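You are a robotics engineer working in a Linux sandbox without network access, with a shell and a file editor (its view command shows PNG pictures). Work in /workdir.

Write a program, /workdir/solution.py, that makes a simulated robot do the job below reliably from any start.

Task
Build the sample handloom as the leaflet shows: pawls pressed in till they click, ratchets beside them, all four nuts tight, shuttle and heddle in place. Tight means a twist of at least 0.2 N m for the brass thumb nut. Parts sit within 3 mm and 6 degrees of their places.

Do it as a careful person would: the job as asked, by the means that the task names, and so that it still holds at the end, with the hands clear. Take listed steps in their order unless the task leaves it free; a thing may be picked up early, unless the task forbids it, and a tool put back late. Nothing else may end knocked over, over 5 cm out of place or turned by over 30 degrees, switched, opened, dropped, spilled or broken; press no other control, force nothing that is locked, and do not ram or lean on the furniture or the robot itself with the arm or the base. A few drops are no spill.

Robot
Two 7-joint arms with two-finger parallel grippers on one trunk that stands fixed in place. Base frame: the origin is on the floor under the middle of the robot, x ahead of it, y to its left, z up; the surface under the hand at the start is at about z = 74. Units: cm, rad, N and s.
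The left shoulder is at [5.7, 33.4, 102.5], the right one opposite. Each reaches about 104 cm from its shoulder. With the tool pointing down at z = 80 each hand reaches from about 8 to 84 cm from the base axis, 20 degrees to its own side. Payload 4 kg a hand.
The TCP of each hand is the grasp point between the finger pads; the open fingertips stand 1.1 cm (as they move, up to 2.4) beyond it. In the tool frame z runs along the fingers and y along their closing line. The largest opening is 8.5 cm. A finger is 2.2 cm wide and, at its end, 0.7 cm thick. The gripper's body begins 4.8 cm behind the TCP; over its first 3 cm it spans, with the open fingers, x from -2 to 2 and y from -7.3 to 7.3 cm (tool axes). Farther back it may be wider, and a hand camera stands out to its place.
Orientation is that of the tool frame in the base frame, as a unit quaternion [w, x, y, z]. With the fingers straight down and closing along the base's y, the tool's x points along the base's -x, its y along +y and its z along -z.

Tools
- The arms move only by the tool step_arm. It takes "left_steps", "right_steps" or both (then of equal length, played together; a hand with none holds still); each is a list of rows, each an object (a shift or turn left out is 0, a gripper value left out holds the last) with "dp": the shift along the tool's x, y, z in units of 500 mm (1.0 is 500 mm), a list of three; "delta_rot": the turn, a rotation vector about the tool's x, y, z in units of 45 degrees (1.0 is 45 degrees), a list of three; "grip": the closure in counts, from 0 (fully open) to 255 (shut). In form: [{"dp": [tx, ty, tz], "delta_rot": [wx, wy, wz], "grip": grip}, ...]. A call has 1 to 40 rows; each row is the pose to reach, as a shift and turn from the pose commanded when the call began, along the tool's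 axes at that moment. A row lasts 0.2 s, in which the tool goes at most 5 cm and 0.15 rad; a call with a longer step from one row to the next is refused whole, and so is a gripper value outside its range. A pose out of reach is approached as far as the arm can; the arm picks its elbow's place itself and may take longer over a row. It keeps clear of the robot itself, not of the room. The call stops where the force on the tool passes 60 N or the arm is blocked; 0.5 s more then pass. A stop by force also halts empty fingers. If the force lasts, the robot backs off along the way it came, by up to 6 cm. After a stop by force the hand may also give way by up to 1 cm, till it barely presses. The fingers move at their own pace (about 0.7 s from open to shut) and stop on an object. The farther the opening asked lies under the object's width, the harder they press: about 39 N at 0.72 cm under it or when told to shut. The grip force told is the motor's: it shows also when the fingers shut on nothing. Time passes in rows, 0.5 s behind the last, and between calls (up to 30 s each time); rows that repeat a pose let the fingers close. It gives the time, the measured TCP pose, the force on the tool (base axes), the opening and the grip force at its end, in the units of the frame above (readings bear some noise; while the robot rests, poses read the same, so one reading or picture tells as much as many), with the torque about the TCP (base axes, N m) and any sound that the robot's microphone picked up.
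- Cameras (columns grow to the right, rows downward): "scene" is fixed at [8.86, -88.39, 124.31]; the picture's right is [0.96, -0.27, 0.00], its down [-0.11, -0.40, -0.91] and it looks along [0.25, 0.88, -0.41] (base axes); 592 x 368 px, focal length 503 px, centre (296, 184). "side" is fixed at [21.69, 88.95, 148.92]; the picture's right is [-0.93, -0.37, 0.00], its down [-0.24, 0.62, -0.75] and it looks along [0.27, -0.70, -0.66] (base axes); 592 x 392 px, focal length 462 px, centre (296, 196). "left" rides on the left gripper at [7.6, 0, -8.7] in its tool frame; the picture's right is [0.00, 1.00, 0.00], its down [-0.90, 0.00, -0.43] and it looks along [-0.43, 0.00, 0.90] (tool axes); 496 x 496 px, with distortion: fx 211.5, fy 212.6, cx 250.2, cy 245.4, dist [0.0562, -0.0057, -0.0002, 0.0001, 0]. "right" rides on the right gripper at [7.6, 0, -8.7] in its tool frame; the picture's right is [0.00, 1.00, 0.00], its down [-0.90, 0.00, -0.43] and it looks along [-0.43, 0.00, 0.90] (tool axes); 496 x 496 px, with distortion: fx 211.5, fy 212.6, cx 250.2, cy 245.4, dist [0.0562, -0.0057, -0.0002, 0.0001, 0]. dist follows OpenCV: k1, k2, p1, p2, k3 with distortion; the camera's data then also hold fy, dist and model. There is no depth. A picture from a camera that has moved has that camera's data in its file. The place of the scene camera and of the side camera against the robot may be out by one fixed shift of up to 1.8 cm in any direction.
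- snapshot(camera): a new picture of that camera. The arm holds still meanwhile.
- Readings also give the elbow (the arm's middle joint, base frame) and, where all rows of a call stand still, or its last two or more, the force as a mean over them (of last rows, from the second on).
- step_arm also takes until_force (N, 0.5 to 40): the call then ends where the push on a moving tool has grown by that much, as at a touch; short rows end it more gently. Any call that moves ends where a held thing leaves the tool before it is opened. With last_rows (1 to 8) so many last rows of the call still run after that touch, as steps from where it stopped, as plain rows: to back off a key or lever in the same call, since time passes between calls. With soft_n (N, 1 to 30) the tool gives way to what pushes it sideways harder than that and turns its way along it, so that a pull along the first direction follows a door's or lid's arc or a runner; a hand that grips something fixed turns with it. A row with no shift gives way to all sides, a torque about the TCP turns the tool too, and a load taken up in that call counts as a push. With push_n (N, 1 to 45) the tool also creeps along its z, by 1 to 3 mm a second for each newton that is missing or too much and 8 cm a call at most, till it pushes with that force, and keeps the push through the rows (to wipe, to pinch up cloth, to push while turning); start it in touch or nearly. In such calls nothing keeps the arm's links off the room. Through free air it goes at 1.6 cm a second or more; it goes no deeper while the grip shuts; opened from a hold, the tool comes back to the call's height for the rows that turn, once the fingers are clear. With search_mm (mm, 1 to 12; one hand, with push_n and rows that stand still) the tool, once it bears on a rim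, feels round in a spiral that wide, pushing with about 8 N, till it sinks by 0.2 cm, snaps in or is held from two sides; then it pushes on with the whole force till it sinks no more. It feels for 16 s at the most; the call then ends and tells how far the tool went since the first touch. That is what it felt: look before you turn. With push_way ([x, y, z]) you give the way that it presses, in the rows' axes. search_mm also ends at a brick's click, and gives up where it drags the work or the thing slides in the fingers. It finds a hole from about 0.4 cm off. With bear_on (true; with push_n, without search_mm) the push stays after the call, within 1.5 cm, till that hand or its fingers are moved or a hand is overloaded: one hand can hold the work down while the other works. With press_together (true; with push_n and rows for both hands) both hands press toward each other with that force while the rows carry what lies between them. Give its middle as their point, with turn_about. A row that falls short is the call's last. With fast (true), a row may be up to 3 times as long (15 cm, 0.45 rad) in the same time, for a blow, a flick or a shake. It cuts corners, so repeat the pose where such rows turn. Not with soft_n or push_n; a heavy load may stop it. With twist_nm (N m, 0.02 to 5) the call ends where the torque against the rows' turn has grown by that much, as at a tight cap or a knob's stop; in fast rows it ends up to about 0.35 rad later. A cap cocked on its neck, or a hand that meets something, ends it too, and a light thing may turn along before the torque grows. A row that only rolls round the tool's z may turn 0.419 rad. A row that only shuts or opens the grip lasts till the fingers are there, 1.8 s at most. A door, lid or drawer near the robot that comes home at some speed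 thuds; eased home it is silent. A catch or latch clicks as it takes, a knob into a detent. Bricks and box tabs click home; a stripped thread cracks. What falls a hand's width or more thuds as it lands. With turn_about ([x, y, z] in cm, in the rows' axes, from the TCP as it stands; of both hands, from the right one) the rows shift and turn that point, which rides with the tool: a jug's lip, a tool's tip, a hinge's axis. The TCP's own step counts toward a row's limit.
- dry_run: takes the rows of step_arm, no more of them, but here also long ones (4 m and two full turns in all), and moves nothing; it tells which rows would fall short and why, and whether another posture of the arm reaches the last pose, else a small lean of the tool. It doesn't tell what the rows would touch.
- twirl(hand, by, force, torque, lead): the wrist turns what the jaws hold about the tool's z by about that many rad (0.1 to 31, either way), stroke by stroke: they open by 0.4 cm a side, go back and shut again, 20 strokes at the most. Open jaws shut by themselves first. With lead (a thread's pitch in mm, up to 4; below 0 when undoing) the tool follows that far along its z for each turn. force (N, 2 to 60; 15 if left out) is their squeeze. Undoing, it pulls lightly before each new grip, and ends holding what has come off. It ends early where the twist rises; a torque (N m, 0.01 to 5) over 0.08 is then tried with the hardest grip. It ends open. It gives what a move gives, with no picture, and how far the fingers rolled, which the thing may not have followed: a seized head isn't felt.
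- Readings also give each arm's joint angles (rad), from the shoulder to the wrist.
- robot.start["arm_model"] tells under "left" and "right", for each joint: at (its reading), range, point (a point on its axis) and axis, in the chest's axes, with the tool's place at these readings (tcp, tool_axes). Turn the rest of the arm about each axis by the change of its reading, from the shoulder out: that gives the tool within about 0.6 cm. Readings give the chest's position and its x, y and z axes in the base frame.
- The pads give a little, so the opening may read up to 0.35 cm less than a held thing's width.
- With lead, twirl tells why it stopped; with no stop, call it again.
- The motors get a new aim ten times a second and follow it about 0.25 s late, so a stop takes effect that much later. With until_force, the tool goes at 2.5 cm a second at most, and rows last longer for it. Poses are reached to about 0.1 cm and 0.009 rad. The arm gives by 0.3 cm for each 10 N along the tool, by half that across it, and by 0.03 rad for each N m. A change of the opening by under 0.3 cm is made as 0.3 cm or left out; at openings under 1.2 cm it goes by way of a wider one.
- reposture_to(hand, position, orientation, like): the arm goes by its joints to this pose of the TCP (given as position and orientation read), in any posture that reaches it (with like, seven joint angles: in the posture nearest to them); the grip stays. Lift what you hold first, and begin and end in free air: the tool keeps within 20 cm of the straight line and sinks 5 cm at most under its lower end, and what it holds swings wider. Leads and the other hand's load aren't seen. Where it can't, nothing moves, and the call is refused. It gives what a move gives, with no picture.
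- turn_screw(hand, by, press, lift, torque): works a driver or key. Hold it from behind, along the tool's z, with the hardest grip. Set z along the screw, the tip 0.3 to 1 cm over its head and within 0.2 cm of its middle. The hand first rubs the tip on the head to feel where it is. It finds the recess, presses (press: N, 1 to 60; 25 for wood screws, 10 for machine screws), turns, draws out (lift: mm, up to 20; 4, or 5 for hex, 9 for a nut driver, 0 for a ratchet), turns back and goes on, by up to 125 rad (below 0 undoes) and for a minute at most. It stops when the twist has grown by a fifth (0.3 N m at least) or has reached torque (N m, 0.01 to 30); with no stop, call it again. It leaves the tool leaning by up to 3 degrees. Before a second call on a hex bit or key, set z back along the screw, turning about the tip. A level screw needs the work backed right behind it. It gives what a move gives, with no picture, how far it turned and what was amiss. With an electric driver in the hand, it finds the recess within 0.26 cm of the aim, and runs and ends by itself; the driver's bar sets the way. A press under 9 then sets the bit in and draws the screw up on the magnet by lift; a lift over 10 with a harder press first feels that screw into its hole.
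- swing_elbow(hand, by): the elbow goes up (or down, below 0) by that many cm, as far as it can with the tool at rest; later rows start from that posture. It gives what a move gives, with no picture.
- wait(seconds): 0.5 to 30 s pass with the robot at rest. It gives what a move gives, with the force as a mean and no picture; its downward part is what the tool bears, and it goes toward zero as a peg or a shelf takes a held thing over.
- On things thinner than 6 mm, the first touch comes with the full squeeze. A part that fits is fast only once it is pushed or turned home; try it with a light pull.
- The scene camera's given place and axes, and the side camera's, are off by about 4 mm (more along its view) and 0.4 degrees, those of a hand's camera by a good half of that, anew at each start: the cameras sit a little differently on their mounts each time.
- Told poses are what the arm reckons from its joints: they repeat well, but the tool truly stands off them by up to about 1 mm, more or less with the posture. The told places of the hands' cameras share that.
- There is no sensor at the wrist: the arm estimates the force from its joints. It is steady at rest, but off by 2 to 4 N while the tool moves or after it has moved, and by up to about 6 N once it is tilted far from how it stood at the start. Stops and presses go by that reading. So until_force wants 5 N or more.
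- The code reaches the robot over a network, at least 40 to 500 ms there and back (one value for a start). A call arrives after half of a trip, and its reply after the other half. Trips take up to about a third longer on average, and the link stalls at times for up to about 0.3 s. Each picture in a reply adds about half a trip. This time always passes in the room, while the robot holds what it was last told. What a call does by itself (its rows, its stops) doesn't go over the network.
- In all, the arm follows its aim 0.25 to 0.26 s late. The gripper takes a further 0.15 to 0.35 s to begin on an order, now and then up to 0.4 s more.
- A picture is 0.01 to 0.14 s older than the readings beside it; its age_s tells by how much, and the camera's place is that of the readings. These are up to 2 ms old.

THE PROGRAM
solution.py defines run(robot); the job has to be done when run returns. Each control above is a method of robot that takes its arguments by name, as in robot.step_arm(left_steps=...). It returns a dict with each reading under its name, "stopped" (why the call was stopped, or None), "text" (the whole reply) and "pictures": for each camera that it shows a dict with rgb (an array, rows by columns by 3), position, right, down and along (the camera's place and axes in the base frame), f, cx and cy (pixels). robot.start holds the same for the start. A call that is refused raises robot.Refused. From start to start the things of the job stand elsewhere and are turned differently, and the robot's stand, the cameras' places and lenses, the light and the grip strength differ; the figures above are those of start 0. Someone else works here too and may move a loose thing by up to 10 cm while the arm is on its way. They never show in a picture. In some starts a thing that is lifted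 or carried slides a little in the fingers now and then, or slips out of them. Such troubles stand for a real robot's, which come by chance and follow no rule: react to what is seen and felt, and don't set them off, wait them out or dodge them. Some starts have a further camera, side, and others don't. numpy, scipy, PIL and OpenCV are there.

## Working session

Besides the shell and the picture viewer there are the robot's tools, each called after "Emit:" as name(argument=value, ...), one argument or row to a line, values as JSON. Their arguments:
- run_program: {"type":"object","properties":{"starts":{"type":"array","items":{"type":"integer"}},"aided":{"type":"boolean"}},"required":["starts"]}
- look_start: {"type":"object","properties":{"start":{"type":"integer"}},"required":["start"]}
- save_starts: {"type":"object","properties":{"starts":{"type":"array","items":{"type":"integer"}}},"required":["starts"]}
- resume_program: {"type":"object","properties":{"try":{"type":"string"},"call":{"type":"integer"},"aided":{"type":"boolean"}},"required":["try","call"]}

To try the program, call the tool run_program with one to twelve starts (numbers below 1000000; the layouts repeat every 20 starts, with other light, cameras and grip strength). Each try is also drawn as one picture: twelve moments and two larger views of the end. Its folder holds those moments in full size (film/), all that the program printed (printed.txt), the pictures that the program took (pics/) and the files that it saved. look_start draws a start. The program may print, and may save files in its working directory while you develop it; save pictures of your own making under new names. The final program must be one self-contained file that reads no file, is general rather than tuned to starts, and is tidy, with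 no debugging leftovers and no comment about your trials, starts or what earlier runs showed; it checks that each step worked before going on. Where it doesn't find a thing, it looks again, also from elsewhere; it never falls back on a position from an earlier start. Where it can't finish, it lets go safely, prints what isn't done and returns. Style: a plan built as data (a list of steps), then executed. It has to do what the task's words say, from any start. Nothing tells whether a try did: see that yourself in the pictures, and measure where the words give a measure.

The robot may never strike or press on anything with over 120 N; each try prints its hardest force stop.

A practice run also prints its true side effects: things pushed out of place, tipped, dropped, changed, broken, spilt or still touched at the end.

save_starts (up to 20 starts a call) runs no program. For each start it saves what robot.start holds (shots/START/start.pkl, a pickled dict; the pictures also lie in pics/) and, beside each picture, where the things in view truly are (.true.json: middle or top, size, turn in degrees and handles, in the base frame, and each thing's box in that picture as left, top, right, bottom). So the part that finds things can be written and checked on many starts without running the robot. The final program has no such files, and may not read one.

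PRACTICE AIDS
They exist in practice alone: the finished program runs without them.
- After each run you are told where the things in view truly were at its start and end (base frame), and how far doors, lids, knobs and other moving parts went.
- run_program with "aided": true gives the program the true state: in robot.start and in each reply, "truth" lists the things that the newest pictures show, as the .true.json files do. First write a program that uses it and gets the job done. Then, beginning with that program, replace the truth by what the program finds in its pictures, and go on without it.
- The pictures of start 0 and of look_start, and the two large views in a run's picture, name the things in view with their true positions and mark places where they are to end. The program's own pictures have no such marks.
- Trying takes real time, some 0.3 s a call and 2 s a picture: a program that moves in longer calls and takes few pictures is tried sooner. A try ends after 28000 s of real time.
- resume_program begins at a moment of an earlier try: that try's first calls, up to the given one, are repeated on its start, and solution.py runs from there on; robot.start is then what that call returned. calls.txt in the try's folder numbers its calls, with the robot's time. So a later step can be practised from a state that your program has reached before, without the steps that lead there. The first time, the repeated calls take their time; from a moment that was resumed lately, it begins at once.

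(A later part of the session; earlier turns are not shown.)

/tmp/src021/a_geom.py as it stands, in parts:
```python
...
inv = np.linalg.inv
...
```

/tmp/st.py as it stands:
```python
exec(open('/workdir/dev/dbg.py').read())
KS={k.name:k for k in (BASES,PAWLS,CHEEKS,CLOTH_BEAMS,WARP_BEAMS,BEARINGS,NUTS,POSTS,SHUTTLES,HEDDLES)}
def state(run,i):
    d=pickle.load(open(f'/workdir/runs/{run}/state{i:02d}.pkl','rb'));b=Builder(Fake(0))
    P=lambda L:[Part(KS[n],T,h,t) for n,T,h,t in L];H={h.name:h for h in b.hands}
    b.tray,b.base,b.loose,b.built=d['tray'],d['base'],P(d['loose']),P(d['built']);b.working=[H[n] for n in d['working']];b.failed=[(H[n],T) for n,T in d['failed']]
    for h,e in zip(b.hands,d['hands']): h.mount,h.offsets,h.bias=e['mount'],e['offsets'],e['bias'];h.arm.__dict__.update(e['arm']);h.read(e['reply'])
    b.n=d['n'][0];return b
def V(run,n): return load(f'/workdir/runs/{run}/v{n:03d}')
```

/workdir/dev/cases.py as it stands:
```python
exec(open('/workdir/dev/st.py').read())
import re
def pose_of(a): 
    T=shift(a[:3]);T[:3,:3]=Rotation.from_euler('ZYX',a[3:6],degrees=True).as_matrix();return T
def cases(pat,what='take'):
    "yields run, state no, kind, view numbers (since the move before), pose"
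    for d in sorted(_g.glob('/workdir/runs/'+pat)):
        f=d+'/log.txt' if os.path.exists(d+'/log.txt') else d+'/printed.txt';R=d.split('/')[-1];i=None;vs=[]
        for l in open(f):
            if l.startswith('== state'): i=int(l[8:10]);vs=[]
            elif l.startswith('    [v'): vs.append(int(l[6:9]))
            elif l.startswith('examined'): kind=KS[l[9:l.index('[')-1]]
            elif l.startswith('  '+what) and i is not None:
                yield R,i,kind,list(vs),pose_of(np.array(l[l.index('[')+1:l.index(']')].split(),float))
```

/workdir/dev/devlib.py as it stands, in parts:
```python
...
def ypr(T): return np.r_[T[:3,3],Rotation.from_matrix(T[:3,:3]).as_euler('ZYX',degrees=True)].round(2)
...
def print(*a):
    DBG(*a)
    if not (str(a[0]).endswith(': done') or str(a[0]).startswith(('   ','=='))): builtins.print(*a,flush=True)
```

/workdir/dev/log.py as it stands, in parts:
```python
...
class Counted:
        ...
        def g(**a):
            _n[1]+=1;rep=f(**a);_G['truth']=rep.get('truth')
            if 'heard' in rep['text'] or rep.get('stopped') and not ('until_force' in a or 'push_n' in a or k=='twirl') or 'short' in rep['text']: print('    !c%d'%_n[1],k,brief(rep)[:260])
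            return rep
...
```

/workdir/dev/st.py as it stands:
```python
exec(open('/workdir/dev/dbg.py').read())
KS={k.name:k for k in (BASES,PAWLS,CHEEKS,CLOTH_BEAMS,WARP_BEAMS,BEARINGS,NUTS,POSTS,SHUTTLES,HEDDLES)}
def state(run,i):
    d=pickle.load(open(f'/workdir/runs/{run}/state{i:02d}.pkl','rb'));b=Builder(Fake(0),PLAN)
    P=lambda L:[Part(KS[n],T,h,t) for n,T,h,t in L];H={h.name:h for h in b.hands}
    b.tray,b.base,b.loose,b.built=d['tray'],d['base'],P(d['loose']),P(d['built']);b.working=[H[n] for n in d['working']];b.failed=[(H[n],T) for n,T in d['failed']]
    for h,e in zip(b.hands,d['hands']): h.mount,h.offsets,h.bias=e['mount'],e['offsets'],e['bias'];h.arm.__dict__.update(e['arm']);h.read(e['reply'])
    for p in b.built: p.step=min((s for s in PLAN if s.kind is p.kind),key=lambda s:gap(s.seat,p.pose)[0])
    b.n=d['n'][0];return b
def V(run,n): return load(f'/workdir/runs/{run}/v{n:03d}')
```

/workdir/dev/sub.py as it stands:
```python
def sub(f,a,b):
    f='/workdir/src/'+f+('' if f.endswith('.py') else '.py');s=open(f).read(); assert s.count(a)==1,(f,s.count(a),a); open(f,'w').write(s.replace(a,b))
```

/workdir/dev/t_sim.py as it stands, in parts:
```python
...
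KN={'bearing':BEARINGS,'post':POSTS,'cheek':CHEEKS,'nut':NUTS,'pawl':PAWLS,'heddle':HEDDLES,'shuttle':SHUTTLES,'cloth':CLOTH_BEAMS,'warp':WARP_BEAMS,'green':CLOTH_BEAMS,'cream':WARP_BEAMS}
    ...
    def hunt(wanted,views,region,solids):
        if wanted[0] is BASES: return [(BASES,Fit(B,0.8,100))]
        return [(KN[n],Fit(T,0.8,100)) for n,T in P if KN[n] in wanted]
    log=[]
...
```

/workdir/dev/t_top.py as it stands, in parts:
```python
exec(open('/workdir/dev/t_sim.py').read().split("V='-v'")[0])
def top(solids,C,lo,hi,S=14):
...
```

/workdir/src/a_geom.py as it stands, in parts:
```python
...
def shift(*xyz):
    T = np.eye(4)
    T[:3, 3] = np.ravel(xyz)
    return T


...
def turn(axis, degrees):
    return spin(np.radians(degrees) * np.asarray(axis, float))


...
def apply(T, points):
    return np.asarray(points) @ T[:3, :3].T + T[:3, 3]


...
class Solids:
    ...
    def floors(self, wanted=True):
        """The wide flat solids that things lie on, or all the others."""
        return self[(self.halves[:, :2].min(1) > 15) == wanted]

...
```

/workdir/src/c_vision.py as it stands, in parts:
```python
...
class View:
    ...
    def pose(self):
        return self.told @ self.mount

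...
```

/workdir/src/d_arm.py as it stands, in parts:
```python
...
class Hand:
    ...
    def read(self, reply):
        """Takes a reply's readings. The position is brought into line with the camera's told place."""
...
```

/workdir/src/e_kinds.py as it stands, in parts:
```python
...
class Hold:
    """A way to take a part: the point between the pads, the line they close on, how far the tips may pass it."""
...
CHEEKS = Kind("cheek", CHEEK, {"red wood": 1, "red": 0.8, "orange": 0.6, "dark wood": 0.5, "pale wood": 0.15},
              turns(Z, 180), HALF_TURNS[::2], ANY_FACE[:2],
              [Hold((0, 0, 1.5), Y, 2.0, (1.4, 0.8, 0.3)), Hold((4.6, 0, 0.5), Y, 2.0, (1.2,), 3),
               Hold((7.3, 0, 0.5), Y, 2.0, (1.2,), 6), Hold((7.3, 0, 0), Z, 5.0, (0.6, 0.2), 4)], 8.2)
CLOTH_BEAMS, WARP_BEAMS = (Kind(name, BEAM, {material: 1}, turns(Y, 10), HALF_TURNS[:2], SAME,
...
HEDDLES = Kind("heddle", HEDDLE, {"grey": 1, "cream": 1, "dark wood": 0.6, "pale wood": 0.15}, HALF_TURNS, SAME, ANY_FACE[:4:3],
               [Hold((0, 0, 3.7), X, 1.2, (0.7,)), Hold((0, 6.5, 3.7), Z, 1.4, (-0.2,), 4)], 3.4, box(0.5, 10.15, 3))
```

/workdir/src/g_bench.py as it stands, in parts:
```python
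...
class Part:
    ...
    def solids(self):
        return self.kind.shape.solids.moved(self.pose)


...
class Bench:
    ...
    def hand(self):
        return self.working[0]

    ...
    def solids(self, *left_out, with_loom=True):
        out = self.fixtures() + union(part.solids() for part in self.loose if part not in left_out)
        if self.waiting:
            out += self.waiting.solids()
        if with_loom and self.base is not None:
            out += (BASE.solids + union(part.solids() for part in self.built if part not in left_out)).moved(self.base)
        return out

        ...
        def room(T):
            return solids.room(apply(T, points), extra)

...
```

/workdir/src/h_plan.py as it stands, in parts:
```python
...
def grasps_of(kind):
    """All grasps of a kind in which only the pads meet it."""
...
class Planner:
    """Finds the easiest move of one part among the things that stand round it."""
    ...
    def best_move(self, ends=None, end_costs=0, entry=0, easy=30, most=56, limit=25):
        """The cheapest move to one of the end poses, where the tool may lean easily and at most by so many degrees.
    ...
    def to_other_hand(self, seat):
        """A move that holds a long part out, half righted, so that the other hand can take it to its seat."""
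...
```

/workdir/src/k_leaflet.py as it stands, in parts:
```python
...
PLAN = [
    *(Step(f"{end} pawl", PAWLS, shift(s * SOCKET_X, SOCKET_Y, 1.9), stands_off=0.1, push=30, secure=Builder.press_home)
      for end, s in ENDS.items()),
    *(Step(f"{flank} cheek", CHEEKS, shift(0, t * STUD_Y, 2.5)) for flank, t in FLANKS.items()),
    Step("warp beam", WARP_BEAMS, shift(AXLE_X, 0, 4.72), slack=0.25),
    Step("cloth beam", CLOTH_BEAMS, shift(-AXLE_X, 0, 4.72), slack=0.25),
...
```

```bash
cd /workdir && cat > /tmp/a.py <<'E'
exec(open('/workdir/dev/cases.py').read())
b=state('021_start61',3)
p=[p for p in b.loose if p.kind is CHEEKS][0]
p.pose=shift(46.6,16.8,75.8)@turn(Z,-10)@turn(X,-90)
for K in (CHEEKS,HEDDLES):
    print(K.name,[(g.hold.point,ypr(g.tool)[3:]) for g in grasps_of(K) if g.hold.axis is Z][:12])
pl=Planner(b,p);print(pl.best_move())
t=time.process_time();m=pl.to_other_hand(b.base@PLAN[3].seat);print(m.cost,m.hand and (m.hand.name,ypr(m.end),ypr(m.end@m.grasp.tool)),time.process_time()-t)
E
OMP_NUM_THREADS=1 python3 /tmp/a.py | cut -c1-900
```

```text
cheek [((7.3, 0, 0), array([-45.,   0., -90.])), ((7.3, 0, 0), array([-45.,   0., -90.])), ((7.3, 0, 0), array([-30.,   0., -90.])), ((7.3, 0, 0), array([-30.,   0., -90.])), ((7.3, 0, 0), array([-15.,   0., -90.])), ((7.3, 0, 0), array([-15.,   0., -90.])), ((7.3, 0, 0), array([  0.,   0., -90.])), ((7.3, 0, 0), array([  0.,   0., -90.])), ((7.3, 0, 0), array([ 15.,   0., -90.])), ((7.3, 0, 0), array([ 15.,   0., -90.])), ((7.3, 0, 0), array([ 30.,   0., -90.])), ((7.3, 0, 0), array([ 30.,   0., -90.]))]
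heddle [((0, 6.5, 3.7), array([-90.,   0., -90.])), ((0, 6.5, 3.7), array([ 90.,   0., -90.])), ((0, 6.5, 3.7), array([90.,  0., 90.])), ((0, 6.5, 3.7), array([-90.,   0.,  90.]))]
Move(cost=np.float64(4.886955217246824), hand=<__main__.Hand object at 0x7f7041451090>, grasp=Grasp(hold=Hold(point=(7.3, 0, 0), axis=array([0., 0., 1.]), width=5.0, bites=(0.6, 0.2), cost=4), tool=array([[-0.966,  0.   ,  0.259,  6.804],
       [-0.259, -0.   , -0.966,  1.851],
       [ 0.   , -1.   ,  0.   ,  0.   ],
       [ 0.   ,  0.   ,  0.   ,  1.   ]]), approaches=array([[[-0.966,  0.   ,  0.259,  6.804],
        [-0.259, -0.   , -0.966,  1.851],
        [ 0.   , -1.   ,  0.   ,  0.   ],
        [ 0.   ,  0.   ,  0.   ,  1.   ]],

       [[-0.966, -0.045,  0.255,  6.81 ],
        [-0.259,  0.168, -0.951,  1.83 ],
        [ 0.   , -0.985, -0.174,  0.246],
        [ 0.   ,  0.   ,  0.   ,  1.   ]],

       [[-0.966,  0.045,  0.255,  6.81 ],
        [-0.259, -0.168, -0.951,  1.83 ],
        [ 0.   , -0.985,  0.174, -0.246],
        [ 0.   ,  0.   ,  0.   ,  1.   ]]]), cost=4.4), start=array([[-0.985, -0.   ,  0.174, 46.6  ],
       [ 0.174, -0.   ,  0.985, 16.8  ],
       [-0.   ,  1.   ,  0.   , 75.8  ],
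       [ 0.   ,  0.   ,  0.   ,  1.   ]]), approach=array([[-0.966,  0.   ,  0.259,  6.804],
       [-0.259, -0.   , -0.966,  1.851],
       [ 0.   , -1.   ,  0.   ,  0.   ],
       [ 0.   ,  0.   ,  0.   ,  1.   ]]), opening=6.4, end=None, taker=None)
10.19598808944428 ('left', array([47.,  0., 92.,  0.,  0., 45.]), array([  53.8 ,    1.31,   93.31, -169.27,   10.55, -134.01])) 1.895871171
```

```bash
cd /workdir && cat > /tmp/p.py <<'E'
exec(open('/workdir/dev/sub.py').read())
sub('e_kinds','''Hold((7.3, 0, 0.5), Y, 2.0, (1.2,), 6), Hold((7.3, 0, 0), Z, 5.0, (0.6, 0.2), 4)], 8.2)''',
'''Hold((7.3, 0, 0.5), Y, 2.0, (1.2,), 6), Hold((7.3, 0, 0), Z, 5.0, (0.6, 0.1, -0.3, -0.67), 4),
               Hold((11.2, 0, 0), Z, 5.0, (0.6, 0.1), 6)], 8.2)''')
s=open('/workdir/dev/t_sim.py').read()
s=s.replace("for n,T in P if KN[n] in wanted]","for n,T in P if KN[n] in wanted][:len(wanted)]")
open('/workdir/dev/t_sim.py','w').write(s)
E
python3 /tmp/p.py; OMP_NUM_THREADS=1 timeout 570 python3 dev/t_sim.py -flat 0 1 2 3 4 5 6 7 8 9 2>&1 | cut -c1-420
```

```text
/workdir/src/k_leaflet.py:34: UserWarning: Gimbal lock detected. Setting third angle to zero since it is not possible to uniquely determine all angles.
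  builder.install(builder.to_do[0])
/workdir/src/i_look.py:137: UserWarning: Gimbal lock detected. Setting third angle to zero since it is not possible to uniquely determine all angles.
  if self.measure(hand, part, near, views):
/workdir/dev/t_sim.py:60: UserWarning: Gimbal lock detected. Setting third angle to zero since it is not possible to uniquely determine all angles.
  def take(s,part,move,views): R.want=move.grasp.hold.width;return _take(s,part,move,views)
0 [44.5  7.3] t702 cpu23 {'rep': 1, 'pic': 154, 'short': 0} <flat [ 48.  25. 176.]> lc:L1.9 <flat [ 47.  29. 173.]> rc:R0.4 wb:R0.6 cb:R0.6 lhb:L2.2 rhb:L*16.9 rhb:R8.7 s:R0.6 <flat [ 46.  29. -85.]> h:L*23.9 h:L0.6 ['right cheek: no hand can take the cheek as it lies', 'right cheek: no hand can take the cheek as it lies', 'right cheek: no hand can take the cheek as it lies', 'heddle: the right hand cannot take the h
1 [44.5 -2.7] t544 cpu16 {'rep': 2, 'pic': 101, 'short': 0} <flat [41. 15.  0.]> lc:L1.9 <flat [39. 14.  1.]> rc:L*24.0 wb:R0.6 cb:R0.6 lhb:L0.5 rhb:L0.3 s:R0.6 <flat [47. 17. 94.]> h:L*22.8 []
2 [64.5  7.3] t567 cpu11 {'rep': 0, 'pic': 102, 'short': 1} shift[-2.7 -1.5] 69.5 <flat [ 65.  24. 168.]> lc:L1.9 <flat [67. 23. -3.]> rc:L*23.6 wb:R1.8 cb:R0.6 lhb:L0.9 rhb:L3.3 s:R0.6 <flat [62. 28. 86.]> h:L*22.5 []
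3 [49.5  2.3] t577 cpu14 {'rep': 1, 'pic': 122, 'short': 0} <flat [52. 19.  0.]> lc:L1.9 <flat [ 44.  24. -14.]> rc:L*20.8 wb:R0.6 cb:R0.6 lhb:L0.5 rhb:L0.2 s:R0.6 <flat [ 50.  23. -98.]> h:L0.6 ['heddle: no hand can take the heddle as it lies', 'heddle: no hand can take the heddle as it lies', 'heddle: no hand can take the heddle as it lies']
4 [44.5 -2.7] t529 cpu14 {'rep': 2, 'pic': 99, 'short': 0} <flat [43. 14. -2.]> lc:L1.9 <flat [45. 17. 16.]> rc:L*23.2 wb:R0.6 cb:R0.6 lhb:L0.3 rhb:L0.6 s:R0.6 <flat [  40.   18. -102.]> h:R*22.0 []
5 [64.5  2.3] t630 cpu17 {'rep': 0, 'pic': 109, 'short': 0} <flat [67. 18. -1.]> lc:L1.9 <flat [ 67.  22. -20.]> rc:L*24.3 wb:R2.1 cb:R0.6 lhb:L1.7 rhb:L*21.6 rhb:L*17.4 rhb:R0.1 s:R0.6 <flat [61. 24. 80.]> h:L*22.9 []
6 [49.5  2.3] t581 cpu16 {'rep': 0, 'pic': 122, 'short': 0} <flat [  46.   20. -178.]> lc:L1.9 <flat [  44.   20. -170.]> rc:R0.2 wb:R0.6 cb:R0.6 lhb:L0.9 rhb:L2.2 s:R0.6 <flat [ 47.  24. -96.]> h:R*23.1 ['right cheek: no hand can take the cheek as it lies', 'right cheek: no hand can take the cheek as it lies', 'right cheek: no hand can take the cheek as it lies']
7 [44.5  2.3] t583 cpu21 {'rep': 2, 'pic': 122, 'short': 0} <flat [ 46.  19. 177.]> lc:L1.9 <flat [45. 25. -0.]> rc:R0.1 wb:R0.6 cb:R0.6 lhb:L0.1 rhb:L0.9 s:R0.6 <flat [42. 23. 88.]> h:R*21.4 ['right cheek: no hand can take the cheek as it lies', 'right cheek: no hand can take the cheek as it lies', 'right cheek: no hand can take the cheek as it lies']
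8 [64.5 -2.7] t687 cpu14 {'rep': 0, 'pic': 121, 'short': 0} <flat [60. 15. -0.]> lc:L2.2 <flat [  67.   15. -170.]> rc:R1.7 wb:R1.3 cb:R0.6 lhb:L0.1 rhb:L3.6 s:R0.6 <flat [ 71.  19. 101.]> h:L*21.8 ['right cheek: no hand can take the cheek as it lies', 'right cheek: no hand can take the cheek as it lies', 'right cheek: no hand can take the cheek as it lies']
9 [49.5  7.3] t575 cpu17 {'rep': 0, 'pic': 122, 'short': 0} <flat [50. 26.  3.]> lc:L2.3 <flat [  53.   27. -166.]> rc:L*24.4 wb:R0.6 cb:R0.6 lhb:L0.1 rhb:L0.4 s:R5.7 <flat [49. 26. 84.]> h:L0.6 ['heddle: no hand can take the heddle as it lies', 'heddle: no hand can take the heddle as it lies', 'heddle: no hand can take the heddle as it lies']
```

```bash
cd /workdir && cat > /tmp/a.py <<'E'
import warnings;warnings.simplefilter('ignore')
exec(open('/workdir/dev/cases.py').read())
rng=np.random.default_rng(0)
for R in ('021_start64','021_start67','021_start69','021_start75'):
  for i,K in ((2,CHEEKS),(3,CHEEKS),(17,HEDDLES)):
    o=[]
    for rep in range(5):
        b=state(R,i)
        p=min((p for p in b.loose if p.kind is K),key=lambda p:p.pose[1,3]);sol=b.solids(p).floors(False)
        for _ in range(3000):
            T=shift(p.pose[0,3]+rng.normal(0,2),p.pose[1,3]+rng.normal(0,5),74.8+(1 if p.kind is CHEEKS else 0.6))@turn(Z,rng.normal(0,10)+90*(p.kind is HEDDLES)+180*rng.integers(2))@p.kind.rests[1]
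            if sol.room(apply(T,p.kind.shape.skin))>0.05: p.pose=T;break
        else: continue
        pl=Planner(b,p);c=pl.best_move();t=time.process_time()
        m=pl.to_other_hand(b.base@PLAN[i].seat) if c.hand else None
        o.append('%s %s/%s'%(ypr(inv(b.tray)@T)[[0,1,3]].round(),'%.0f'%c.cost,m and '%.0f'%m.cost))
    print(R,K.name,' | '.join(o),flush=True)
E
OMP_NUM_THREADS=1 python3 /tmp/a.py | cut -c1-900
```

```text
021_start64 cheek [  1.  17. 176.] 6/11 | [ -2.  19. 180.] 10/16 | [-1. 18.  8.] 25/None | [  3.  17. 176.] 5/13 | [ 1. 18.  3.] 7/15
021_start64 cheek [ 2. 22. -4.] 7/11 | [  -2.   18. -168.] 4/15 | [ -2.  22. 177.] 7/1000 | [  0.  19. -12.] 5/11 | [-2. 24.  2.] 25/None
021_start64 heddle [ 2. 19. 88.] 4/10 | [  1.  22. -86.] 6/12 | [  1.  20. -97.] 4/10 | [ 1. 22. 92.] 25/None | [-3. 20. 90.] 4/10
021_start67 cheek [  -0.   18. -177.] 9/14 | [ 0. 18.  3.] 8/1000 | [  3.  17. 176.] 6/10 | [   1.   18. -176.] 7/12 | [-1. 17. -0.] 7/12
021_start67 cheek [ 2. 23. -6.] 7/12 | [  0.  18. 180.] 6/12 | [ 1. 22.  0.] 25/None | [   5.   23. -168.] 6/11 | [   1.   21. -180.] 6/11
021_start67 heddle [ -0.  20. -95.] 4/11 | [ -2.  19. -97.] 4/10 | [ -1.  21. -87.] 4/10 | [-1. 21. 83.] 5/1000 | [  1.  19. -84.] 4/10
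021_start69 cheek [ 1. 17. -5.] 10/1000 | [   1.   19. -180.] 25/None | [ 1. 17. -1.] 25/None | [   0.   18. -177.] 9/19 | [-1. 18.  3.] 9/1000
021_start69 cheek [  2.  20. 168.] 6/11 | [ 2. 20.  5.] 5/13 | [   1.   18. -175.] 7/14 | [ -1.  19. 180.] 7/12 | [ -0.  21. -14.] 5/12
021_start69 heddle [ 2. 20. 90.] 5/1000 | [ 0. 21. 86.] 5/1000 | [  3.  18. -90.] 5/1000 | [ 2. 21. 90.] 25/None | [  2.  19. -93.] 5/1000
021_start75 cheek [   1.   19. -178.] 25/None | [  -0.   19. -180.] 25/None | [ -1.  19. 178.] 25/None | [  1.  19. 178.] 25/None | [ 2. 19.  0.] 25/None
021_start75 cheek [ 0. 21.  5.] 9/14 | [ 0. 22. -7.] 10/15 | [ 1. 20. -7.] 7/12 | [ 1. 22. -2.] 9/14 | [-1. 23. -3.] 11/16
021_start75 heddle [ -1.  22. -88.] 25/None | [ -2.  22. -92.] 5/13 | [ -2.  22. -89.] 6/13 | [-1. 21. 88.] 5/12 | [  2.  22. -95.] 5/1000
```

```bash
cd /workdir; ls; wc -l src/*; cat /tmp/a.py
```

```text
__pycache__
dev
pics
runs
shots
solution.py
src
start0
tab.py
v
   275 src/a_geom.py
   116 src/b_kit.py
   194 src/c_vision.py
   219 src/d_arm.py
    91 src/e_kinds.py
   230 src/f_find.py
   214 src/g_bench.py
   236 src/h_plan.py
   212 src/i_look.py
   507 src/j_build.py
    43 src/k_leaflet.py
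  2337 total
import warnings;warnings.simplefilter('ignore')
exec(open('/workdir/dev/cases.py').read())
rng=np.random.default_rng(0)
for R in ('021_start64','021_start67','021_start69','021_start75'):
  for i,K in ((2,CHEEKS),(3,CHEEKS),(17,HEDDLES)):
    o=[]
    for rep in range(5):
        b=state(R,i)
        p=min((p for p in b.loose if p.kind is K),key=lambda p:p.pose[1,3]);sol=b.solids(p).floors(False)
        for _ in range(3000):
            T=shift(p.pose[0,3]+rng.normal(0,2),p.pose[1,3]+rng.normal(0,5),74.8+(1 if p.kind is CHEEKS else 0.6))@turn(Z,rng.normal(0,10)+90*(p.kind is HEDDLES)+180*rng.integers(2))@p.kind.rests[1]
            if sol.room(apply(T,p.kind.shape.skin))>0.05: p.pose=T;break
        else: continue
        pl=Planner(b,p);c=pl.best_move();t=time.process_time()
        m=pl.to_other_hand(b.base@PLAN[i].seat) if c.hand else None
        o.append('%s %s/%s'%(ypr(inv(b.tray)@T)[[0,1,3]].round(),'%.0f'%c.cost,m and '%.0f'%m.cost))
    print(R,K.name,' | '.join(o),flush=True)
```

```bash
cd /workdir; cat src/a_geom.py src/b_kit.py
```

```text
"""Builds the sample handloom from its kit with two arms and their hand cameras.

Lengths are in cm, angles in degrees unless named otherwise; a pose is a 4 x 4 matrix.
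"""
import contextlib
import copy
import functools
import itertools
from dataclasses import dataclass, replace

import cv2
import numpy as np
from scipy import ndimage
from scipy.spatial.transform import Rotation

# ---------------------------------------------------------------- poses and solids

X, Y, Z = np.eye(3)
norm = np.linalg.norm
inv = np.linalg.inv


def unit(v):
    return v / np.maximum(norm(v, axis=-1, keepdims=True), 1e-9)


def shift(*xyz):
    T = np.eye(4)
    T[:3, 3] = np.ravel(xyz)
    return T


def spin(rotvec):
    T = np.eye(4)
    T[:3, :3] = cv2.Rodrigues(np.asarray(rotvec, float))[0]
    return T


def turn(axis, degrees):
    return spin(np.radians(degrees) * np.asarray(axis, float))


def frame(origin, y, z):
    """The pose with this origin and z axis whose y axis is nearest to y."""
    T = shift(origin)
    z = unit(np.asarray(z, float))
    x = unit(np.cross(y, z))
    T[:3, :3] = np.column_stack([x, np.cross(z, x), z])
    return T


def apply(T, points):
    return np.asarray(points) @ T[:3, :3].T + T[:3, 3]


def rotvec_between(A, B):
    """The turn from A to B about A's axes, in rad."""
    return Rotation.from_matrix(A[:3, :3].T @ B[:3, :3]).as_rotvec()


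def gap(A, B):
    """Distance and angle between two poses."""
    return norm(A[:3, 3] - B[:3, 3]), np.degrees(norm(rotvec_between(A, B)))


def blend(A, B, share):
    T = A @ spin(share * rotvec_between(A, B))
    T[:3, 3] = A[:3, 3] + share * (B[:3, 3] - A[:3, 3])
    return T


def nudged(T, twist):
    """T turned about its own origin (rad) and shifted, both along the room's axes."""
    out = spin(twist[:3]) @ T
    out[:3, 3] = T[:3, 3] + twist[3:]
    return out


def at_height(T, z):
    return shift(0, 0, z - T[2, 3]) @ T


def tilt_of(axis):
    return np.degrees(np.arccos(np.clip(axis[2], -1, 1)))


class Solids:
    """A union of boxes and of rods (cylinders along their own z)."""

    def __init__(self, poses=(), halves=(), is_rod=()):
        self.poses = np.asarray(poses, float).reshape(-1, 4, 4)
        self.halves = np.asarray(halves, float).reshape(-1, 3)
        self.is_rod = np.asarray(is_rod, bool)

    def __len__(self):
        return len(self.halves)

    def __add__(self, other):
        return Solids(np.concatenate([self.poses, other.poses]), np.concatenate([self.halves, other.halves]),
                      np.concatenate([self.is_rod, other.is_rod]))

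    def __getitem__(self, keep):
        return Solids(self.poses[keep], self.halves[keep], self.is_rod[keep])

    def moved(self, T):
        return Solids(T @ self.poses, self.halves, self.is_rod)

    def local(self, points):
        return (points[None] - self.poses[:, None, :3, 3]) @ self.poses[:, :3, :3]

    def distances(self, points):
        """Signed distance from each solid (rows) to each point (columns)."""
        p = np.abs(self.local(np.atleast_2d(points)))
        q = p - self.halves[:, None]
        rod = self.is_rod
        q[rod, :, 0] = np.hypot(p[rod, :, 0], p[rod, :, 1]) - self.halves[rod, :1]
        q[rod, :, 1] = -1e3
        return np.sqrt((np.maximum(q, 0) ** 2).sum(2)) + np.minimum(q.max(2), 0)

    def distance(self, points):
        return self.distances(points).min(0, initial=1e3)

    def floors(self, wanted=True):
        """The wide flat solids that things lie on, or all the others."""
        return self[(self.halves[:, :2].min(1) > 15) == wanted]

    def near(self, point, radius):
        return self[self.distances(point)[:, 0] < radius]

    def room(self, points, extra=0.0, enough=2.5):
        """The least distance from the points to a solid, less their extra; larger ones count as enough."""
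        low, high = points.min(0), points.max(0)
        reach = np.einsum("nij,nj->ni", np.abs(self.poses[:, :3, :3]), self.halves) + enough + np.max(extra)
        centres = self.poses[:, :3, 3]
        close = ((centres + reach > low) & (centres - reach < high)).all(1)
        if not close.any():
            return enough
        inside = ((points > (centres - reach)[close].min(0)) & (points < (centres + reach)[close].max(0))).all(1)
        return (self[close].distance(points[inside]) - (extra + np.zeros(len(points)))[inside]).min(initial=enough)

    def hides(self, points, eye, slack=0.03):
        """Which points a solid hides from the eye."""
        eyes = self.local(eye[None])[:, 0]
        along = (self.poses[:, :3, 3] - eye) @ unit(points - eye).T
        i, j = np.nonzero(along ** 2 > (eyes ** 2 - (self.halves + 0.2) ** 2).sum(1)[:, None])
        o = np.einsum("ni,nij->jn", points[j] - self.poses[i, :3, 3], self.poses[i, :3, :3])
        d, half = eyes[i].T - o, self.halves[i].T - slack
        d[np.abs(d) < 1e-9] = 1e-9
        a, b = (-half - o) / d, (half - o) / d
        enter, leave = np.minimum(a, b).max(0, initial=0), np.maximum(a, b).min(0, initial=1)
        nearest = np.clip(-(o * d)[:2].sum(0) / (d * d)[:2].sum(0), enter, leave)
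        hit = (enter < leave) & (~self.is_rod[i] | (norm((o + nearest * d)[:2], axis=0) < half[0]))
        return np.bincount(j[hit], minlength=len(points)) > 0

    def skin(self, step):
        """Points on the outside, about a step apart."""
        out = []
        for T, half, rod in zip(self.poses, self.halves, self.is_rod):
            axes = [np.linspace(-h, h, int(np.ceil(2 * h / step)) + 1) for h in half]
            p = np.stack(np.meshgrid(*axes), -1).reshape(-1, 3)
            p = p[(np.abs(p) > half - 1e-6).any(1)]
            if rod:
                p[:, :2] = unit(p[:, :2]) * np.abs(p[:, :2]).max(1, keepdims=True)
            out.append(apply(T, p))
        out = np.concatenate(out)
        return out[self.distance(out) > -0.05]


def union(items):
    return sum(items, Solids())


def span(extent):
    return np.array([-extent, extent] if np.isscalar(extent) else sorted(extent), float)


def box(x, y, z):
    """A box from its extents, each a pair of limits or a half width."""
    limits = np.array([span(x), span(y), span(z)])
    return Solids(shift(limits.mean(1)), np.diff(limits)[:, 0] / 2, [False])


def rod(axis, extent, radius, through=(0, 0, 0)):
    low, high = span(extent)
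    T = frame(np.add(through, axis * (low + high) / 2), np.roll(axis, -1), axis)
    return Solids(T, [radius, radius, (high - low) / 2], [True])


def bar(a, b, half_x, half_y):
    """A box from point a to point b, both in a plane of constant x."""
    a, b = np.array(a, float), np.array(b, float)
    return Solids(frame((a + b) / 2, np.cross(b - a, X), b - a), [half_x, half_y, norm(b - a) / 2], [False])


def circle(T, radius, step):
    angle = np.linspace(0, 2 * np.pi, max(12, int(2 * np.pi * radius / step)), endpoint=False)
    c, s, o = np.cos(angle), np.sin(angle), np.zeros_like(angle)
    return apply(T, radius * np.c_[c, s, o]), np.c_[-s, c, o] @ T[:3, :3].T


def holes(radius, *centres):
    return [circle(shift(centre), radius, 0.1) for centre in centres]


def ring(quarter, z, step):
    """Points and tangents of a level outline that is the same in all four quarters, from the corners of one."""
    points, tangents = [], []
    for signs in itertools.product((-1, 1), repeat=2):
        corners = np.c_[np.multiply(quarter, signs), np.full(len(quarter), z)]
        for a, b in zip(corners, corners[1:]):
            count = max(3, round(norm(b - a) / step))
            points.append(a + np.outer((np.arange(count) + 0.5) / count, b - a))
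            tangents.append(np.tile(unit(b - a), (count, 1)))
    return np.concatenate(points), np.concatenate(tangents)


class Shape:
    """A rigid thing: its solids, and points on their edges and on further lines that mark it."""

    def __init__(self, solids, marks=(), step=0.35, sharp=True):
        self.solids, self.step = solids, step
        self.skin = solids.skin(0.6)
        self.size = norm(self.skin, axis=1).max()
        extents = np.ptp(self.skin, axis=0)
        self.long_axis = np.eye(3)[extents.argmax()] * (extents.max() > max(20, 2 * np.median(extents)))
        found = list(marks) + [self._edges_of(i) for i in range(len(solids)) if sharp]
        self.points, self.tangents = (np.concatenate(column) for column in zip(*found))

    @staticmethod
    def joined(members):
        """One shape from several, each given with its pose."""
        whole = copy.copy(members[0][0])
        whole.solids = union(shape.solids.moved(T) for shape, T in members)
        whole.points = np.concatenate([apply(T, shape.points) for shape, T in members])
        whole.tangents = np.concatenate([shape.tangents @ T[:3, :3].T for shape, T in members])
        return whole

    def slides(self):
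        """Shifts along a long shape, which its long edges hardly show."""
        return [shift(step * self.long_axis) for step in ((0, -0.6, 0.6, -1.2, 1.2, -1.9, 1.9) if self.long_axis.any() else (0,))]

    def _edges_of(self, i):
        T, half = self.solids.poses[i], self.solids.halves[i]
        if self.solids.is_rod[i]:
            ends = [circle(T @ shift(0, 0, side * half[2]), half[0], self.step) for side in (-1, 1)]
            return [np.concatenate(column) for column in zip(*ends)]
        points, tangents = [], []
        for a, sb, sc in itertools.product(range(3), (-1, 1), (-1, 1)):
            b, c = (a + 1) % 3, (a + 2) % 3
            count = max(1, round(2 * half[a] / self.step))
            p = np.zeros((count, 3))
            p[:, a] = half[a] * ((2 * np.arange(count) + 1) / count - 1)
            p[:, b], p[:, c] = sb * half[b], sc * half[c]
            p = apply(T, p)
            filled = sum(self.solids.distance(p + 0.01 * (u * T[:3, b] + v * T[:3, c])) < 0
                         for u, v in itertools.product((-1, 1), repeat=2))
            p = p[filled % 2 == 1]
            points.append(p)
            tangents.append(np.tile(T[:3, a], (len(p), 1)))
        return np.concatenate(points), np.concatenate(tangents)

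    def outline(self, eye):
        """Edge points and their tangents that show from the eye, in the shape's frame."""
        points, tangents = [self.points], [self.tangents]
        rods = self.solids[self.solids.is_rod]
        for T, (radius, _, half), e in zip(rods.poses, rods.halves, rods.local(eye[None])[:, 0]):
            count = max(1, round(2 * half / self.step))
            z = half * ((2 * np.arange(count) + 1) / count - 1)
            spread = np.arccos(min(1, radius / max(norm(e[:2]), 1e-6)))
            for angle in np.arctan2(e[1], e[0]) + np.array([-spread, spread]):
                points.append(apply(T, np.outer(z, Z) + radius * np.array([np.cos(angle), np.sin(angle), 0])))
                tangents.append(np.tile(T[:3, 2], (count, 1)))
        points, tangents = np.concatenate(points), np.concatenate(tangents)
        shows = ~self.solids.hides(points, eye, 0.01)
        return points[shows], tangents[shows]


# ---------------------------------------------------------------- the kit and the hand

TABLE_Z = 74.0
STUD_X, STUD_Y, STUD_TOP = 7.2, 11.5, 8.2
SOCKET_X, SOCKET_Y = 7.06, -14.15
AXLE_X, SHUTTLE_X = 10.0, -3.8
BASE_THICK, BOARD_THICK = 1.6, 0.8
BASE_Z = TABLE_Z + BOARD_THICK + BASE_THICK
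SIDES = (-1, 1)


def make_base():
    z = (-BASE_THICK, 0)
    socket = (SOCKET_Y - 0.63, SOCKET_Y + 0.63)
    solids = box(12.5, (8.5, 13.2), z) + box(12.5, (-8.5, socket[1]), z) + box(12.5, (socket[0], -15.65), z)
    solids += box(SOCKET_X - 0.63, socket, z)
    for s in SIDES:
        solids += box((7 * s, 12.5 * s), 8.5, z) + box(((SOCKET_X + 0.63) * s, 12.5 * s), socket, z)
        solids += union(rod(Z, (0, STUD_TOP), 0.3, (s * STUD_X, t * STUD_Y, 0)) for t in SIDES)
    return Shape(solids, step=0.6)


def make_cheek():
    solids = box(12.2, 1, (-2.5, 1.0))
    for s in SIDES:
        for x0, x1, top in ((1.25, 2.35, 2.5), (2.35, 5.27, 1.9), (5.27, 9.37, 2.5), (9.37, 10.63, 1.65), (10.63, 12.2, 2.5)):
            solids += box((s * x0, s * x1), 1, (1.0, top))
        solids += box(1.25, (0.57 * s, s), (1.0, 2.5))
    return Shape(solids, holes(0.36, (-STUD_X, 0, 2.5), (STUD_X, 0, 2.5)), step=0.5)


def make_beam():
    sections = (((13.45, 12.8), 1.08), ((12.8, -13.3), 0.59), (10.4, 1.25), (8.6, 1.53),
                ((-13.3, -14.5), 2.1), ((-14.5, -16.35), 1.42))
    return Shape(union(rod(Y, extent, radius) for extent, radius in sections), step=0.5)


def make_bearing():
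    solids = box(2.9, 1, (-0.4, 0.7)) + box((-2.9, 0.3), 1, (-0.7, -0.4)) + box((1.7, 2.9), 1, (-0.7, -0.4))
    return Shape(solids, holes(0.36, (-1.8, 0, -0.7), (-1.8, 0, 0.7)))


def make_post():
    solids = box(1.15, 0.45, (-2.7, -1.4)) + box(1.8, 1, (-1.4, -0.3)) + box(1.8, (0.55, 1), (-0.3, 2.7))
    return Shape(solids + union(box((0.68 * s, 1.8 * s), (-1, 0.55), (-0.3, 2.7)) for s in SIDES))


def make_heddle():
    solids = union(box(0.6, 11.95, (3.0 * s, 4.4 * s)) + box(0.6, (10.15 * s, 11.95 * s), 3.0) for s in SIDES)
    joints = [ring(((0, y), (0.6, y)), 4.4 * s, 0.15) for y in (10.15, 11.95) for s in SIDES]
    return Shape(solids + box(0.03, 10.15, 3.0), joints, step=0.6)


def make_shuttle():
    stick, yarn = ((1.3, 0), (1.3, 13.2), (0.6, 13.2), (0, 12.72)), ((1.08, 0), (1.08, 8.3), (0.72, 10), (0, 10))
    edges = [ring(quarter, s * z, 0.7) for quarter, z in ((stick, 0.22), (yarn, 0.3)) for s in SIDES]
    return Shape(box(1.3, 13.2, 0.22) + box(0.7, 9, 0.55), edges, sharp=False)


BASE, CHEEK, BEAM, BEARING = make_base(), make_cheek(), make_beam(), make_bearing()
POST, HEDDLE, SHUTTLE = make_post(), make_heddle(), make_shuttle()
PAWL = Shape(box(0.6, 0.6, 3.0))
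NUT = Shape(rod(Z, 0.8, 1.33), holes(0.29, (0, 0, -0.8), (0, 0, 0.8)), step=0.25)

# The tray that the kit comes on and what stands round it, from the middle of the base's top as it is laid out.
TABLE = box(90, 120, (-12, TABLE_Z - BASE_Z))
BOARD = box((-20.85, 14.05), (-45.75, 42.25), (TABLE_Z - BASE_Z, -BASE_THICK))
HOLDERS = union(box(half_x, half_y, (-BASE_THICK, top)).moved(shift(x, y, 0)) for x, y, half_x, half_y, top in (
    (10, 33.7, 2.25, 1.2, 0), (10, 39.2, 2.25, 1.2, 0), (-17, -6.8, 1.3, 1.3, 0), (-17, -12.8, 1.3, 1.3, 0),
    (0, 27.2, 7, 0.35, 0), (0, 29.2, 7, 0.35, 0), (-11.3, -35.8, 0.5, 1.75, -0.3), (11.3, -35.8, 0.5, 1.75, -0.3),
    (-16.3, -21.2, 0.5, 1.6, 0.9), (6.7, -21.2, 0.5, 1.6, 0.9), (-16.3, -28.9, 0.5, 1.6, 0.9), (6.7, -28.9, 0.5, 1.6, 0.9)))
HEDDLE_IN_RACK = shift(0, 28.2, 2.75) @ turn(Z, 90)
LEAFLET = box((0, 16), (-24.5, 18.5), (-2, 31)).moved(shift(15.3, 0, -2.2) @ turn(Y, 29.4)) + box((24, 48), (-24.5, 18.5), (-3, 10))
RAGS = box((8, 29), (46, 68), (-3, 0.6)) + box((10, 29), (-49.5, -68), (-3, 0))


def finger_tip(opening):
    """How far the fingertips stand beyond the TCP."""
    return np.sqrt(5.75 ** 2 - (opening / 2 - 0.57) ** 2) - 3.3


def pads(opening):
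    tip = finger_tip(opening)
    return union(box(1.1, (s * opening / 2, s * (opening / 2 + 0.75)), (tip - 3.8, tip)) for s in SIDES)


def links(opening):
    """The links that carry the pads, in the tool's frame."""
    tip, pad = finger_tip(opening), opening / 2
    knuckle = np.interp(opening, (0, 4, 8.5), (-6.4, -7.3, -8.8))
    out = Solids()
    for s in SIDES:
        joint = (0, s * (pad + 2.55), tip - 5.1)
        out += bar((0, s * (pad + 0.6), tip - 3.6), joint, 1.4, 0.55)
        out += bar((0, s * (pad + 0.75), tip - 4.1), (0, s * 1.3, -7.8), 1.95, 0.6)
        out += bar(joint, (0, s * 6.1, knuckle), 1.4, 0.55)
    return out


PALM = box(3.0, 3.8, (-6.3, -9)) + box(1.4, 6.7, (-7.5, -9.5)) + rod(Z, (-8, -14), 3.8)
WRIST = (rod(Z, (-14, -34), 4.7) + box((3.5, 10.3), 1.8, (-7.8, -13)) + box((4, 7.5), 4.6, (-14, -18.5))
         + box((-6, -3.5), 2.2, (-8, -13)))
BODY_SKIN = (PALM + WRIST).skin(1.6)


def gripper(opening):
    return pads(opening) + links(opening) + PALM


@functools.lru_cache(None)
def hand_skin(opening):
    """Points on the hand, and the extra room that each wants: none at the pads, most at the wrist."""
    groups = (pads(opening).skin(0.45), 0), (links(opening).skin(0.9), 0.15), (BODY_SKIN, 0.9)
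    return np.concatenate([p for p, _ in groups]), np.concatenate([np.full(len(p), extra) for p, extra in groups])
```

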